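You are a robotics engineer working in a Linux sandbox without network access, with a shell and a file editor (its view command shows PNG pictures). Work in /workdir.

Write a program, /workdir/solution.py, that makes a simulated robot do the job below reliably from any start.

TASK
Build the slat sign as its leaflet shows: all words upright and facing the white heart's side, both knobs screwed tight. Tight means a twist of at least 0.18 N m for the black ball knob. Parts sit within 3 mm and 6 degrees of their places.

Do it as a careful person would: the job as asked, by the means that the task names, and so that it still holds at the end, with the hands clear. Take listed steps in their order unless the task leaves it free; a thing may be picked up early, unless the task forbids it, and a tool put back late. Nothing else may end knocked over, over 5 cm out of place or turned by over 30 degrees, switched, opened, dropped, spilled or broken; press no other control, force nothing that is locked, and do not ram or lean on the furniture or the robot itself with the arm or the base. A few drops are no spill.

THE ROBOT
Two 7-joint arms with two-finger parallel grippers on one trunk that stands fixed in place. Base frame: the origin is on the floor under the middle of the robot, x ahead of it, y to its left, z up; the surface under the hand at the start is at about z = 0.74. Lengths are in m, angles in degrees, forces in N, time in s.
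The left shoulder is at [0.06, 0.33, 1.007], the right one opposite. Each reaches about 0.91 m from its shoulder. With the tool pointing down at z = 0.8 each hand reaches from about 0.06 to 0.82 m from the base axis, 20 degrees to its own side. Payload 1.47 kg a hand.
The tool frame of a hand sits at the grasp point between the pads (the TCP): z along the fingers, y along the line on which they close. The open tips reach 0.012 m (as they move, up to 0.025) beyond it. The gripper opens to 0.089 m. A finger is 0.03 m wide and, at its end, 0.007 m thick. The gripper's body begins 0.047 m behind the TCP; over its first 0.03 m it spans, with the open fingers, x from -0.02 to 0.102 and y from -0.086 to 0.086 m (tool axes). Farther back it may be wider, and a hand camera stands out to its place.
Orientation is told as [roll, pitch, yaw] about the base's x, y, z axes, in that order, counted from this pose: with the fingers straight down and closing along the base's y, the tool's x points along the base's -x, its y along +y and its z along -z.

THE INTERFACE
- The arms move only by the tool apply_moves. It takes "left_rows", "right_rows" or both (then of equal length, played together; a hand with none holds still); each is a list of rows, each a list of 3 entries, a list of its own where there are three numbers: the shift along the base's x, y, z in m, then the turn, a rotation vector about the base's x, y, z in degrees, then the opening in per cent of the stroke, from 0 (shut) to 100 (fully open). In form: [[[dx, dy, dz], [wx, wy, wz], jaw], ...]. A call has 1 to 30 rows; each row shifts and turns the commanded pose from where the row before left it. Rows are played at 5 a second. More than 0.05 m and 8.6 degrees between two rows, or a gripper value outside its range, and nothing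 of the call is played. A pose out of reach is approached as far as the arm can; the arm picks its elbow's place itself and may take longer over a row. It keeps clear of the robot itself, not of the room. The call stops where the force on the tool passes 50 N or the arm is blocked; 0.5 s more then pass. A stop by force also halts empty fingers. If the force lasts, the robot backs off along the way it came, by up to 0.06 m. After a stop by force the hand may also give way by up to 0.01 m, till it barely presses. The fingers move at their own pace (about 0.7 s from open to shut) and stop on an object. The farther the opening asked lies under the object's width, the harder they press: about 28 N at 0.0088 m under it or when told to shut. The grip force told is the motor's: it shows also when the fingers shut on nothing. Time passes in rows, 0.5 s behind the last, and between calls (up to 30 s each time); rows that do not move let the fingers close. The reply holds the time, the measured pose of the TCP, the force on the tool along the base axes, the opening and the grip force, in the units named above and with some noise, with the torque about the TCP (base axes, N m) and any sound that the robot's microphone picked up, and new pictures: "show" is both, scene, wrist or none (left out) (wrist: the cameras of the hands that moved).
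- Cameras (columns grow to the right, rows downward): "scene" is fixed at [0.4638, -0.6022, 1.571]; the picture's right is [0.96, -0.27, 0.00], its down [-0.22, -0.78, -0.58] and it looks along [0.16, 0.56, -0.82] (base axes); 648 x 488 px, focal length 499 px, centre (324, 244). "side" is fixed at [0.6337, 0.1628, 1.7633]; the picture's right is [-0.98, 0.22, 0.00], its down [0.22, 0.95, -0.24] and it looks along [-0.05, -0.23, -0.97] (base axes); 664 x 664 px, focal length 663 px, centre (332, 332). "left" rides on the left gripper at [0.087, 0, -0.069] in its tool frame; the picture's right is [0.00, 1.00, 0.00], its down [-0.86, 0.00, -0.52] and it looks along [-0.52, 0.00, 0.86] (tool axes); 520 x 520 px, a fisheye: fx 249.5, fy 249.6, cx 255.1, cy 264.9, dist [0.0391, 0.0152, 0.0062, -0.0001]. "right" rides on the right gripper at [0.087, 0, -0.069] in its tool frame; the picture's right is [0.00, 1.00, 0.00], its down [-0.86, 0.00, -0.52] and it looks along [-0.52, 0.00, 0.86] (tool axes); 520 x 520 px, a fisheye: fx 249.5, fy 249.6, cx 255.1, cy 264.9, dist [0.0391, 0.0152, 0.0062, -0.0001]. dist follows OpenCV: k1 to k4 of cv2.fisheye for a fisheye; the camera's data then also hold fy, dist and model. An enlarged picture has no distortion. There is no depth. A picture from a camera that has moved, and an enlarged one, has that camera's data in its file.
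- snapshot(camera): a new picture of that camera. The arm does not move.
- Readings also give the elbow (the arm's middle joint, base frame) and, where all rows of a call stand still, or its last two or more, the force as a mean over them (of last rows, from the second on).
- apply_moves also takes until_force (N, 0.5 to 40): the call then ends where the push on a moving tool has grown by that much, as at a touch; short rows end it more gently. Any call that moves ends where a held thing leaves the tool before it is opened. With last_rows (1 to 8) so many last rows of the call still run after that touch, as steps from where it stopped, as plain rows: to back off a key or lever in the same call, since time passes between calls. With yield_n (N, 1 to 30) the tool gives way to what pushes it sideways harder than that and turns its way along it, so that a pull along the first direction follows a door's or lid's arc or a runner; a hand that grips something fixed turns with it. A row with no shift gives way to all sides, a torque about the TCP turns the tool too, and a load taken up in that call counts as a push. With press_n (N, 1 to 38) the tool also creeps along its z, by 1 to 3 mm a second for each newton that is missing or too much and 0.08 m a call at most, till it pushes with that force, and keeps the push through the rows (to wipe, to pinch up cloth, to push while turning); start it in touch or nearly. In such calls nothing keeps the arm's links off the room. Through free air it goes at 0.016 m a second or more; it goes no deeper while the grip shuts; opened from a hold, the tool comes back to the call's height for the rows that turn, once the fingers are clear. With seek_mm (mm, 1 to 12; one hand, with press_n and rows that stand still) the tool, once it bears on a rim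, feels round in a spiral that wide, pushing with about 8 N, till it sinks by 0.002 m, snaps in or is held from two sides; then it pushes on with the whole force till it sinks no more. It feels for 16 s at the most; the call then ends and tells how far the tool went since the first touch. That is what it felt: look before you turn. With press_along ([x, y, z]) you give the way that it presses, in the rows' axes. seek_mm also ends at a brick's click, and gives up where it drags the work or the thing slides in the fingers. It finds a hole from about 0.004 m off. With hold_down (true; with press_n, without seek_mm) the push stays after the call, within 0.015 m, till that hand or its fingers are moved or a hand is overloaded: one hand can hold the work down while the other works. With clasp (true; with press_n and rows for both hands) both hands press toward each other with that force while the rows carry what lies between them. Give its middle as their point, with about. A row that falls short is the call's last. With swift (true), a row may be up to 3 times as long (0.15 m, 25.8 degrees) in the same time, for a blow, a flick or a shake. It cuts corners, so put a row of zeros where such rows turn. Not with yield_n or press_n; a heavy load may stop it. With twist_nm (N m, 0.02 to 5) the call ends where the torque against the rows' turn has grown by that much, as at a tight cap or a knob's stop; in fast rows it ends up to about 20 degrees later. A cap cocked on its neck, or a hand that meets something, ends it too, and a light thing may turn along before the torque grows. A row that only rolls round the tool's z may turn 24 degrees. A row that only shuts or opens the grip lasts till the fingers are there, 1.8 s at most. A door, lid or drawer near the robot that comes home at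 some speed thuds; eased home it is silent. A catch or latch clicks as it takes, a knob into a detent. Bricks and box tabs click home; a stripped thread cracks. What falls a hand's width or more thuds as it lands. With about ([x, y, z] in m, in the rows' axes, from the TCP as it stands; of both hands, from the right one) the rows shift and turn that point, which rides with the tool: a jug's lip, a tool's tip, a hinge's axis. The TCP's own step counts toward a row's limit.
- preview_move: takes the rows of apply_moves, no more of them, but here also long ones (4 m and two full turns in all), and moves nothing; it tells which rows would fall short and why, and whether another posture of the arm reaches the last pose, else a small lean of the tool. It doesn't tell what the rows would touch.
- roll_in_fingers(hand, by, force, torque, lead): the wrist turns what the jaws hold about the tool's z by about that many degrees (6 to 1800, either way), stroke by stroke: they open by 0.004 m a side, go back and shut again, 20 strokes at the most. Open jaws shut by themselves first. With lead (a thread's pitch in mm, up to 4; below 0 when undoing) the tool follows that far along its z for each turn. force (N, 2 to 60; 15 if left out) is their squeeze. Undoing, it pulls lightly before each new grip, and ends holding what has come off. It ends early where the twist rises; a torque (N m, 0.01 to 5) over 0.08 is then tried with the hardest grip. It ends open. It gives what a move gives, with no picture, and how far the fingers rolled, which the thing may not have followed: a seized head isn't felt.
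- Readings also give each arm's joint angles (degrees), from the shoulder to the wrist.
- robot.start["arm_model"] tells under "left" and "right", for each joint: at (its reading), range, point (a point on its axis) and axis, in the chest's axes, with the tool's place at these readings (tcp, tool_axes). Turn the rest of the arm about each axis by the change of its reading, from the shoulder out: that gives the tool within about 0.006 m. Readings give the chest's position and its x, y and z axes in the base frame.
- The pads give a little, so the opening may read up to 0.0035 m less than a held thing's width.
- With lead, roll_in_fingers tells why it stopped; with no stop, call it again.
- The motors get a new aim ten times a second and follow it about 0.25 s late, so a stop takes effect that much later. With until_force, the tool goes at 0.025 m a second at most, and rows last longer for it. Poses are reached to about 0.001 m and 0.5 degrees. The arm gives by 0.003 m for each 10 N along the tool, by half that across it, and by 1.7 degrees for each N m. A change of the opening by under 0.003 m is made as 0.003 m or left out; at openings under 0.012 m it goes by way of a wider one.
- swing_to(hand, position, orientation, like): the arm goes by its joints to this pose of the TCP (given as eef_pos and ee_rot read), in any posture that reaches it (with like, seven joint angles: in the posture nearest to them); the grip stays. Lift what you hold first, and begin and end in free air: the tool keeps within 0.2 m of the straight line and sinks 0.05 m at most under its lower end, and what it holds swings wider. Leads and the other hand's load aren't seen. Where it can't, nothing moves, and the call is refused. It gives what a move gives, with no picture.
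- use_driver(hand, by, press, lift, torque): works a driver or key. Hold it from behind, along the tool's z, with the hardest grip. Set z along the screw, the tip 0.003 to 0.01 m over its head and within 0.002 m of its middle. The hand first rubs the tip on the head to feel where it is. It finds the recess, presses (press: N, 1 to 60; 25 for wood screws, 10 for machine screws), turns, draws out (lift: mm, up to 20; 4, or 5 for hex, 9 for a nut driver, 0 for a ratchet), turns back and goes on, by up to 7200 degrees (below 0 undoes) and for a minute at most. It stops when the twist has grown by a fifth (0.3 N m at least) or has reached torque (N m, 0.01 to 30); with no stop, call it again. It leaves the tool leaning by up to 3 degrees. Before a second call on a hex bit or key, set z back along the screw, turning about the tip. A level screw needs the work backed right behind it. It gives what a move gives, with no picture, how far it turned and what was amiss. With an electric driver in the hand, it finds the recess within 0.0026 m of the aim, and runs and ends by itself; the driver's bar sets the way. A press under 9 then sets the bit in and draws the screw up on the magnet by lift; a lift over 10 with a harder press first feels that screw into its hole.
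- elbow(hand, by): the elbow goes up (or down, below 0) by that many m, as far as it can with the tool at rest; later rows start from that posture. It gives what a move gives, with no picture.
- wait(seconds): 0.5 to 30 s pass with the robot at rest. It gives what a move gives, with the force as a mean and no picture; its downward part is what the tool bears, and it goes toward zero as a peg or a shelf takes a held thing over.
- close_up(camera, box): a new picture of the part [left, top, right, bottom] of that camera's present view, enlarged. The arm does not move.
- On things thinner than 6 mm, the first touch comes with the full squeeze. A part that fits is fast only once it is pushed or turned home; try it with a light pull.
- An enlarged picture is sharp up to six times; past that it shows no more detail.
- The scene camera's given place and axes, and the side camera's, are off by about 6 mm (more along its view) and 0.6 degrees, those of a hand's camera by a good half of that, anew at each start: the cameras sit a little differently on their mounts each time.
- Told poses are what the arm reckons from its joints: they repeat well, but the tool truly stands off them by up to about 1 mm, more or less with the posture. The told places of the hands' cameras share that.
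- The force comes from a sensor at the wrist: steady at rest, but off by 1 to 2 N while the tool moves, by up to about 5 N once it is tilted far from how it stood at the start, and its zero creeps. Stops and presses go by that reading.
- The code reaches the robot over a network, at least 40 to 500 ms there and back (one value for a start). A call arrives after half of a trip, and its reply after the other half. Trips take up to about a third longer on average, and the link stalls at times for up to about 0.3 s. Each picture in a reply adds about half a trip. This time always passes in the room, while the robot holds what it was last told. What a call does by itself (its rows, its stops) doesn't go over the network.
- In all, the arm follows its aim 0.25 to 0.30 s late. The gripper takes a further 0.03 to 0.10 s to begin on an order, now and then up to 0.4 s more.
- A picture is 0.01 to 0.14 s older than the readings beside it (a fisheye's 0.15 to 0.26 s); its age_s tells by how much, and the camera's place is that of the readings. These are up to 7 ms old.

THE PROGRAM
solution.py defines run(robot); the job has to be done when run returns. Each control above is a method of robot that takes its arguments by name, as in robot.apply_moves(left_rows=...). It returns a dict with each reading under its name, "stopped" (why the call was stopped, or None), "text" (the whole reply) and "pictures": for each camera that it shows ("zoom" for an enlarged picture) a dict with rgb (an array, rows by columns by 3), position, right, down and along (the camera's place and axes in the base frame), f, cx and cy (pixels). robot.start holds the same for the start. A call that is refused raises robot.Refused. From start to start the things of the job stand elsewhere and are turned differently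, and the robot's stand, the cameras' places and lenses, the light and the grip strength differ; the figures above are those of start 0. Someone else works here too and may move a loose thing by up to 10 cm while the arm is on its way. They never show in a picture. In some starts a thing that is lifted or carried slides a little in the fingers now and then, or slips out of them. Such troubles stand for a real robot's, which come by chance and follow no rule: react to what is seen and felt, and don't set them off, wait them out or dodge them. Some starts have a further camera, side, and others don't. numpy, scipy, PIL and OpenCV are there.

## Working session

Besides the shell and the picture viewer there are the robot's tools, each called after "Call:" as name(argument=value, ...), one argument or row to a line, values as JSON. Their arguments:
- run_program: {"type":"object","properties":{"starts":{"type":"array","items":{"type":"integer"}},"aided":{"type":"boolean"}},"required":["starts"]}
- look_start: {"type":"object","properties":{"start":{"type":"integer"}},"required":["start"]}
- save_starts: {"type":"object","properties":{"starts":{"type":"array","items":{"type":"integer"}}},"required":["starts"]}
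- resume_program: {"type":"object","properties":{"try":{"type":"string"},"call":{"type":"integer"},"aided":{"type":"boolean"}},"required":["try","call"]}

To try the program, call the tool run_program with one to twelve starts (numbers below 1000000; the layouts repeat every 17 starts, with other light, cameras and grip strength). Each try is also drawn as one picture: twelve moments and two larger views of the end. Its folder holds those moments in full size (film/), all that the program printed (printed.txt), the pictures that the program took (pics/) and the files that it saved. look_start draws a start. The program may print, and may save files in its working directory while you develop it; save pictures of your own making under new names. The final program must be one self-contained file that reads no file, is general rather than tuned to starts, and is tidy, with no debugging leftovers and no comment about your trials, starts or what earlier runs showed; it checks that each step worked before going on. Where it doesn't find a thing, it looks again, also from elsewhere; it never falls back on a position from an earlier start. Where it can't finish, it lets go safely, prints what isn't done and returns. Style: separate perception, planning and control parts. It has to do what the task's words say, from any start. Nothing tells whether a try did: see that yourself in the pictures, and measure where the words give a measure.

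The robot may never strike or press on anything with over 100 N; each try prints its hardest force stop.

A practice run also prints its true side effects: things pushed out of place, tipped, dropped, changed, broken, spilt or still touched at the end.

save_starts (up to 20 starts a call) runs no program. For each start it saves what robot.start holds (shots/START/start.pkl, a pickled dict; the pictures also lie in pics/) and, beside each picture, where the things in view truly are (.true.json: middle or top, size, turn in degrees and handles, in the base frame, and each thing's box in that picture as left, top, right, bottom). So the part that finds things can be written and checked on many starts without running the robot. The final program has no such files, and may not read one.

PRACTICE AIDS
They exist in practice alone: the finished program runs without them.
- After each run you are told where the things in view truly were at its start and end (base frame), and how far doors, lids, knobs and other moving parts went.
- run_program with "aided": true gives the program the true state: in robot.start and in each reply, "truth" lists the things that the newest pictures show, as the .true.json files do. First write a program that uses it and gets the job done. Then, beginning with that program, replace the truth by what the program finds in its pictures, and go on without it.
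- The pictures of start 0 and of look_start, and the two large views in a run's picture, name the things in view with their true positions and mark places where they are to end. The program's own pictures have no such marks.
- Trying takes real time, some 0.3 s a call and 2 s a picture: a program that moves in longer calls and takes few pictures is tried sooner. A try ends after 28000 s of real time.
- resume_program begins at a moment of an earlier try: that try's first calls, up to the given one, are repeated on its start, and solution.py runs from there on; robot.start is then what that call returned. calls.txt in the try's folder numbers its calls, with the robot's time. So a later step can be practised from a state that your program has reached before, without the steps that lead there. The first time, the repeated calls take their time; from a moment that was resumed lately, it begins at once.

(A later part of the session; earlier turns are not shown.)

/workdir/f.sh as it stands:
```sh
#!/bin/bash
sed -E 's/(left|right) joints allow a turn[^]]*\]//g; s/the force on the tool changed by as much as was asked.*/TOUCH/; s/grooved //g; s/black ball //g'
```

```bash
cd /workdir && cat runs/011_start0/out.txt | tr -s ' '
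```

```text
s [0.2 0. 0. ] [0. 0. 0.] [-0.1 -0.2 0.1] [0.1 0.2 0.1] [35.5 25.6 -0.2 77.4 0.3 77. 9.5]
s [0.4 0. 0. ] [0. 0. 0.] [-0.1 -0.3 0.1] [0.1 0.2 0.1] [35.5 25.6 -0.2 77.4 0.3 77. 9.5]
s [0.6 0. 0. ] [0. 0. 0.] [-0.1 -0.3 0.1] [0.1 0.2 0.1] [35.5 25.6 -0.2 77.4 0.3 77. 9.5]
s [0.8 0. 0. ] [0. 0. 0.] [-0.1 -0.2 0.1] [0.1 0.2 0.1] [35.5 25.6 -0.2 77.4 0.3 77. 9.5]
s [1. 0. 0.] [0. 0. 0.] [ 1. -0.6 0. ] [ 0.1 0.2 -0. ] [35.4 25.8 -0.3 77.2 0.3 77.1 9.5]
s [1.2 0. 0. ] [0. 0. 0.] [ 1. -0.6 0. ] [ 0.1 0.2 -0. ] [35.4 25.8 -0.3 77.2 0.3 77.1 9.5]
s [1.4 0. 0. ] [0. 0. 0.] [ 1. -0.6 0. ] [ 0.1 0.2 -0. ] [35.4 25.8 -0.3 77.2 0.3 77.1 9.5]
s [1.6 0. 0. ] [0. 0. 0.] [1.4 0.5 0. ] [ 0.1 0.2 -0. ] [35.5 25.9 -0.2 76.9 0.3 77.2 9.5]
s [1.8 0. 0. ] [0. 0. 0.] [1.4 0.5 0. ] [ 0.1 0.2 -0. ] [35.5 25.9 -0.2 76.9 0.3 77.2 9.5]
s [2. 0. 0.] [0. 0. 0.] [ 2.5 0.1 -0.2] [ 0.1 0.2 -0. ] [35.4 26.1 -0.3 76.7 0.3 77.2 9.4]
s [2.2 0. 0. ] [0. 0. 0.] [ 2.5 0.1 -0.2] [ 0.1 0.2 -0. ] [35.4 26.1 -0.3 76.7 0.3 77.2 9.4]
s [2.4 0. 0. ] [0. 0. 0.] [ 2.5 0.1 -0.2] [ 0.1 0.2 -0. ] [35.4 26.1 -0.3 76.7 0.3 77.2 9.4]
s [2.4 0. 0.2] [0. 0. 0.] [ 2.5 0.1 -0.2] [ 0.1 0.2 -0. ] [35.4 26.1 -0.3 76.7 0.3 77.2 9.4]
s [2.4 0. 0.4] [0. 0. 0.] [ 2.5 0.1 -0.2] [ 0.1 0.2 -0. ] [35.4 26.1 -0.3 76.7 0.3 77.2 9.4]
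s [2.4 0. 0.6] [0. 0. 0.] [2.3 0.2 0.9] [ 0.1 0.2 -0. ] [35.4 26.1 -0.3 76.5 0.3 77.4 9.4]
s [2.4 0. 0.8] [0. 0. 0.] [2.4 0.1 0.9] [ 0.1 0.2 -0. ] [35.4 26.1 -0.3 76.5 0.3 77.4 9.4]
s [2.4 0. 1. ] [0. 0. 0.] [2.4 0.1 0.9] [ 0.1 0.2 -0. ] [35.4 26.1 -0.3 76.5 0.3 77.4 9.4]
s [2.4 0. 1.2] [0. 0. 0.] [2.3 0.2 0.9] [ 0.1 0.2 -0. ] [35.4 26.1 -0.3 76.5 0.3 77.4 9.4]
s [2.4 0. 1.4] [0. 0. 0.] [2.4 0.1 0.9] [ 0.1 0.2 -0. ] [35.4 26.1 -0.3 76.6 0.3 77.4 9.4]
s [2.4 0. 1.6] [0. 0. 0.] [2.4 0.4 2. ] [ 0.1 0.2 -0. ] [35.4 26.1 -0.3 76.4 0.3 77.6 9.5]
s [2.4 0. 1.8] [0. 0. 0.] [2.4 0.4 2. ] [ 0.1 0.2 -0. ] [35.4 26.1 -0.3 76.4 0.3 77.6 9.5]
s [2.4 0. 2. ] [0. 0. 0.] [2.4 0.4 2. ] [ 0.1 0.2 -0. ] [35.4 26.1 -0.3 76.4 0.3 77.6 9.5]
s [2.4 0. 2.2] [0. 0. 0.] [2.5 0.3 2. ] [ 0.1 0.2 -0. ] [35.4 26.1 -0.3 76.4 0.3 77.6 9.5]
s [2.4 0. 2.4] [0. 0. 0.] [2.4 0.4 2. ] [ 0.1 0.2 -0. ] [35.4 26.1 -0.3 76.4 0.3 77.6 9.5]
r [2.4 0. 2.4] [ 0.1 0. -0. ] [2.4 0.4 2. ] [ 0.1 0.2 -0. ] [35.4 26.1 -0.3 76.4 0.3 77.6 9.5]
r [2.4 0. 2.4] [0.2 0. 0. ] [2.4 0.4 2. ] [ 0.1 0.2 -0. ] [35.4 26.1 -0.3 76.4 0.3 77.6 9.5]
r [2.4 0. 2.4] [0.3 0. 0. ] [2.5 0.4 2. ] [ 0.1 0.2 -0. ] [35.4 26.1 -0.3 76.4 0.3 77.6 9.5]
r [2.4 0. 2.4] [ 0.4 -0. 0. ] [2.4 0.4 2. ] [ 0.1 0.2 -0. ] [35.4 26.1 -0.3 76.4 0.3 77.6 9.5]
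r [2.4 0. 2.4] [ 0.5 -0. 0. ] [2.4 0.3 2.1] [ 0.6 -0.1 0. ] [35.2 25.7 -0.2 77.1 0.6 76.9 9.3]
r [2.4 0. 2.4] [ 0.6 -0. -0. ] [2.4 0.3 2. ] [ 0.6 -0.1 0. ] [35.2 25.7 -0.2 77.1 0.6 76.9 9.3]
r [2.4 0. 2.4] [ 0.7 -0. -0. ] [2.4 0.3 2. ] [ 0.6 -0.1 0. ] [35.2 25.7 -0.2 77.1 0.6 76.9 9.3]
r [2.4 0. 2.4] [ 0.8 -0. -0. ] [2.4 0.3 2. ] [ 0.6 -0.1 0. ] [35.2 25.7 -0.2 77.1 0.6 76.9 9.3]
r [2.4 0. 2.4] [ 0.9 0. -0. ] [2.4 0.3 2. ] [ 0.6 -0.1 0. ] [35.2 25.7 -0.2 77.1 0.6 76.9 9.3]
r [2.4 0. 2.4] [ 1. 0. -0.] [2.4 0.1 2. ] [ 1.1 -0.2 0. ] [35. 25.3 -0.1 77.8 0.9 76.2 9.1]
r [2.4 0. 2.4] [ 1.1 -0. -0. ] [2.4 0.1 2. ] [ 1.1 -0.2 0. ] [35. 25.3 -0.1 77.8 0.9 76.2 9.1]
r [2.4 0. 2.4] [ 1.2 0. -0. ] [2.4 0.1 2. ] [ 1.1 -0.2 0. ] [35. 25.3 -0.1 77.8 0.9 76.2 9.1]
r [2.4 0. 2.4] [1.2 0. 0.1] [2.4 0.1 2. ] [ 1.1 -0.2 0. ] [35. 25.3 -0.1 77.8 0.9 76.2 9.1]
r [2.4 0. 2.4] [1.2 0. 0.2] [2.4 0.1 2. ] [ 1.1 -0.2 0. ] [35. 25.3 -0.1 77.8 0.9 76.2 9.1]
r [2.4 0. 2.4] [1.2 0. 0.3] [2.4 0.1 2. ] [ 1.1 -0.2 0. ] [35. 25.3 -0.1 77.8 0.9 76.2 9.1]
r [2.4 0. 2.4] [1.2 0. 0.4] [2.4 0.1 2. ] [ 1.1 -0.1 0.5] [35. 25.3 -0.1 77.8 0.9 76.2 8.6]
r [2.4 0. 2.4] [1.2 0.01 0.5 ] [2.4 0.1 2. ] [ 1.1 -0.1 0.5] [35. 25.3 -0.1 77.8 0.9 76.2 8.6]
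r [2.4 0. 2.4] [1.2 0.01 0.6 ] [2.4 0.1 2. ] [ 1.1 -0.1 0.5] [35. 25.3 -0.1 77.8 0.9 76.2 8.6]
r [2.4 0. 2.4] [1.2 0.01 0.7 ] [2.4 0.1 2. ] [ 1.1 -0.1 0.5] [35. 25.3 -0.1 77.8 0.9 76.2 8.6]
r [2.4 0. 2.4] [1.2 0.01 0.8 ] [2.4 0.1 2. ] [ 1.1 -0.1 0.5] [35. 25.3 -0.1 77.8 0.9 76.2 8.6]
r [2.4 0. 2.4] [1.2 0.01 0.9 ] [ 2.2 -0.2 3. ] [ 1.1 -0.1 1. ] [34.9 25.3 0. 77.6 0.8 76.4 8.1]
r [2.4 0. 2.4] [1.2 0.01 1. ] [ 2.2 -0.2 3. ] [ 1.1 -0.1 1. ] [34.9 25.3 0. 77.6 0.8 76.4 8.1]
r [2.4 0. 2.4] [1.2 0.01 1.1 ] [ 2.2 -0.2 3. ] [ 1.1 -0.1 1. ] [34.9 25.3 0. 77.6 0.8 76.4 8.1]
r [2.4 0. 2.4] [1.2 0.01 1.2 ] [ 2.2 -0.2 3. ] [ 1.1 -0.1 1. ] [34.9 25.3 0. 77.6 0.8 76.4 8.1]
```

```bash
cd /workdir && grep -h 'roll_' runs/010_start{1,2,12}/out.txt | ./f.sh | sed 's/{.*}//' | cut -c1-200 | grep STOP; grep roll runs/010_start12/calls.txt | tail -2; cat > solution.py <<'E'
import numpy as np,sys
def run(robot):
    sys.stdout = open("out.txt", "w", buffering=1)
    s=robot.start; h=min(('left','right'),key=lambda h:s[h+'_eef_pos'][2])
    def mv(rows,**k):
        r=robot.apply_moves(**{h+'_rows':rows},**k); return r
    def rep(r):
        T=[(t['name'][-4:],t['yaw']) for t in r.get('truth') or [] if t['name'][-4:] in('knob','foot','post')]
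        print(r[h+'_ee_rot'][2],r[h+'_moment'][2],r[h+'_wrist_force'],r[h+'_grip_force'],T)
    Z=[0,0,0]
    rep(mv([[Z,Z,0]]*5,show='scene'))
    for i in range(16):
        rep(mv([[Z,[0,0,-1],0]]*2+[[Z,Z,0]]*3,show='scene'))
    mv([[Z,Z,60]]*3)
E
```

```text
   #417 t888 roll_ r  [ 434.3 -165.6  945.5] [-0.1, 0.1, 59.4] F[0.5, -0.1, 0.5] M0.01 w41.5 STOP the twist at the wrist rose to the torque asked for fingers rolled: 20.0 strokes: 2
   #462 t1111 roll_ r  [434.9  21.  946.3] [0.2, -0.6, -112.9] F[0.4, 0.2, 0.6] M0.01 w41.5 STOP the twist at the wrist rose to the torque asked for fingers rolled: 10.0 strokes: 2
   #362 t836 roll_ r  [ 540.1 -206.5  949. ] [0.1, -0.3, 97.4] F[-0.1, 0.5, 0.9] M-0.02 w41.6 STOP the twist at the wrist rose to the torque asked for fingers rolled: 10.0 strokes: 2
   #370 t797 roll_ r  [324.2  40.  945.5] [-0.3, 0.1, 144.3] F[-0.2, 0.1, -0.5] M0.0 w41.6 STOP the twist at the wrist rose to the torque asked for fingers rolled: 21.0 strokes: 2
   #415 t1020 roll_ r  [514.7  29.2 946.9] [0.1, 0.0, 148.7] F[0.2, 0.3, -0.1] M0.0 w41.6 STOP the twist at the wrist rose to the torque asked for fingers rolled: 10.0 strokes: 2
413 1006.4 s roll_in_fingers
415 1019.7 s roll_in_fingers
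```

Call:
resume_program(
  try="010_start12",
  call=415,
  aided=true,
)

```text
start 12: the program ran to its end; ended at 1049 s after 18 calls; force stops 0; side effects: none; picture: runs/012_start12/film.png
truly, at the start (base frame, m): sign foot middle [0.42, 0.034, 0.771], turned -3.0 degrees; grooved post middle [0.537, -0.329, 0.826], turned -157.0 degrees; grooved post middle [0.531, -0.232, 0.826], turned -99.0 degrees; brown slat middle [0.348, 0.183, 0.765], turned 94.0 degrees; green slat middle [0.48, 0.14, 0.765], turned 165.0 degrees; white slat middle [0.397, 0.278, 0.765], turned 92.0 degrees; black slat middle [0.549, 0.277, 0.765], turned -107.0 degrees; top rail middle [0.288, -0.178, 0.756], turned -90.0 degrees; black ball knob middle [0.372, -0.275, 0.764], turned -156.0 degrees; black ball knob middle [0.551, -0.164, 0.764], turned 159.0 degrees; blue project board middle [0.41, 0.008, 0.749], turned -92.0 degrees; slat sign leaflet middle [0.731, 0.115, 0.873], turned -83.0 degrees
truly, at the end (base frame, m): sign foot middle [0.42, 0.034, 0.771], turned -4.0 degrees; grooved post middle [0.515, 0.028, 0.848], turned 173.0 degrees; grooved post middle [0.325, 0.04, 0.848], turned -6.0 degrees; brown slat middle [0.42, 0.034, 0.787], turned -3.0 degrees; green slat middle [0.42, 0.034, 0.819], turned -3.0 degrees; white slat middle [0.42, 0.034, 0.851], turned -3.0 degrees; black slat middle [0.42, 0.034, 0.883], turned -3.0 degrees; top rail middle [0.42, 0.035, 0.907], turned -4.0 degrees; black ball knob middle [0.325, 0.04, 0.929], turned -90.0 degrees; black ball knob middle [0.515, 0.028, 0.929], turned -135.0 degrees; blue project board middle [0.41, 0.008, 0.749], turned -92.0 degrees; slat sign leaflet middle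 [0.731, 0.115, 0.873], turned -83.0 degrees; tea towel middle [0.558, 0.593, 0.757], its own corners [[0.684, 0.595, 0.742], [0.588, 0.603, 0.741], [0.435, 0.525, 0.741], [0.507, 0.635, 0.755]], 19% lying open
```

```bash
cd /workdir; ls -d runs/012*; cat runs/012*/out.txt | tr -s ' '
```

```text
runs/012_start12
148.7 -0.01 [0.0, 0.2, 0.0] 28.3 [('foot', -3.0), ('post', 173.0), ('post', -6.0), ('knob', -90.0), ('knob', -131.0)]
147.1 0.23 [-0.5, 0.2, -0.2] 27.8 [('foot', -3.0), ('post', 173.0), ('post', -6.0), ('knob', -90.0), ('knob', -132.0)]
145.1 0.18 [-0.4, 0.3, -0.3] 27.9 [('foot', -3.0), ('post', 173.0), ('post', -6.0), ('knob', -90.0), ('knob', -132.0)]
142.9 0.18 [-1.3, 0.5, -0.2] 27.6 [('foot', -3.0), ('post', 173.0), ('post', -6.0), ('knob', -90.0), ('knob', -132.0)]
141.0 0.16 [-0.6, 0.5, -0.1] 28.3 [('foot', -3.0), ('post', 173.0), ('post', -6.0), ('knob', -90.0), ('knob', -133.0)]
138.8 0.12 [0.3, 0.1, -0.1] 28.0 [('foot', -4.0), ('post', 173.0), ('post', -6.0), ('knob', -90.0), ('knob', -133.0)]
137.1 0.12 [0.2, 0.3, -0.1] 27.7 [('foot', -4.0), ('post', 173.0), ('post', -6.0), ('knob', -90.0), ('knob', -133.0)]
134.7 0.11 [0.0, 0.2, 0.0] 28.2 [('foot', -4.0), ('post', 173.0), ('post', -6.0), ('knob', -90.0), ('knob', -133.0)]
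132.9 0.1 [0.5, -0.1, -0.1] 28.3 [('foot', -4.0), ('post', 173.0), ('post', -6.0), ('knob', -90.0), ('knob', -133.0)]
130.8 0.1 [0.4, -0.1, 0.0] 27.7 [('foot', -4.0), ('post', 173.0), ('post', -6.0), ('knob', -90.0), ('knob', -134.0)]
128.8 0.11 [0.5, -0.2, -0.1] 28.4 [('foot', -4.0), ('post', 173.0), ('post', -6.0), ('knob', -90.0), ('knob', -134.0)]
126.9 0.11 [2.3, -0.9, 0.1] 27.8 [('foot', -4.0), ('post', 173.0), ('post', -6.0), ('knob', -90.0), ('knob', -134.0)]
124.8 0.16 [0.3, -0.1, 0.0] 28.2 [('foot', -4.0), ('post', 173.0), ('post', -6.0), ('knob', -90.0), ('knob', -134.0)]
122.8 0.16 [0.0, 0.0, -0.2] 28.1 [('foot', -4.0), ('post', 173.0), ('post', -6.0), ('knob', -90.0), ('knob', -134.0)]
120.8 0.2 [0.2, -0.1, -0.3] 27.8 [('foot', -4.0), ('post', 173.0), ('post', -6.0), ('knob', -90.0), ('knob', -135.0)]
118.9 0.18 [-0.3, 0.0, -0.2] 28.0 [('foot', -4.0), ('post', 173.0), ('post', -6.0), ('knob', -90.0), ('knob', -135.0)]
116.9 0.14 [0.7, -0.5, 0.1] 28.2 [('foot', -4.0), ('post', 173.0), ('post', -6.0), ('knob', -90.0), ('knob', -135.0)]
```

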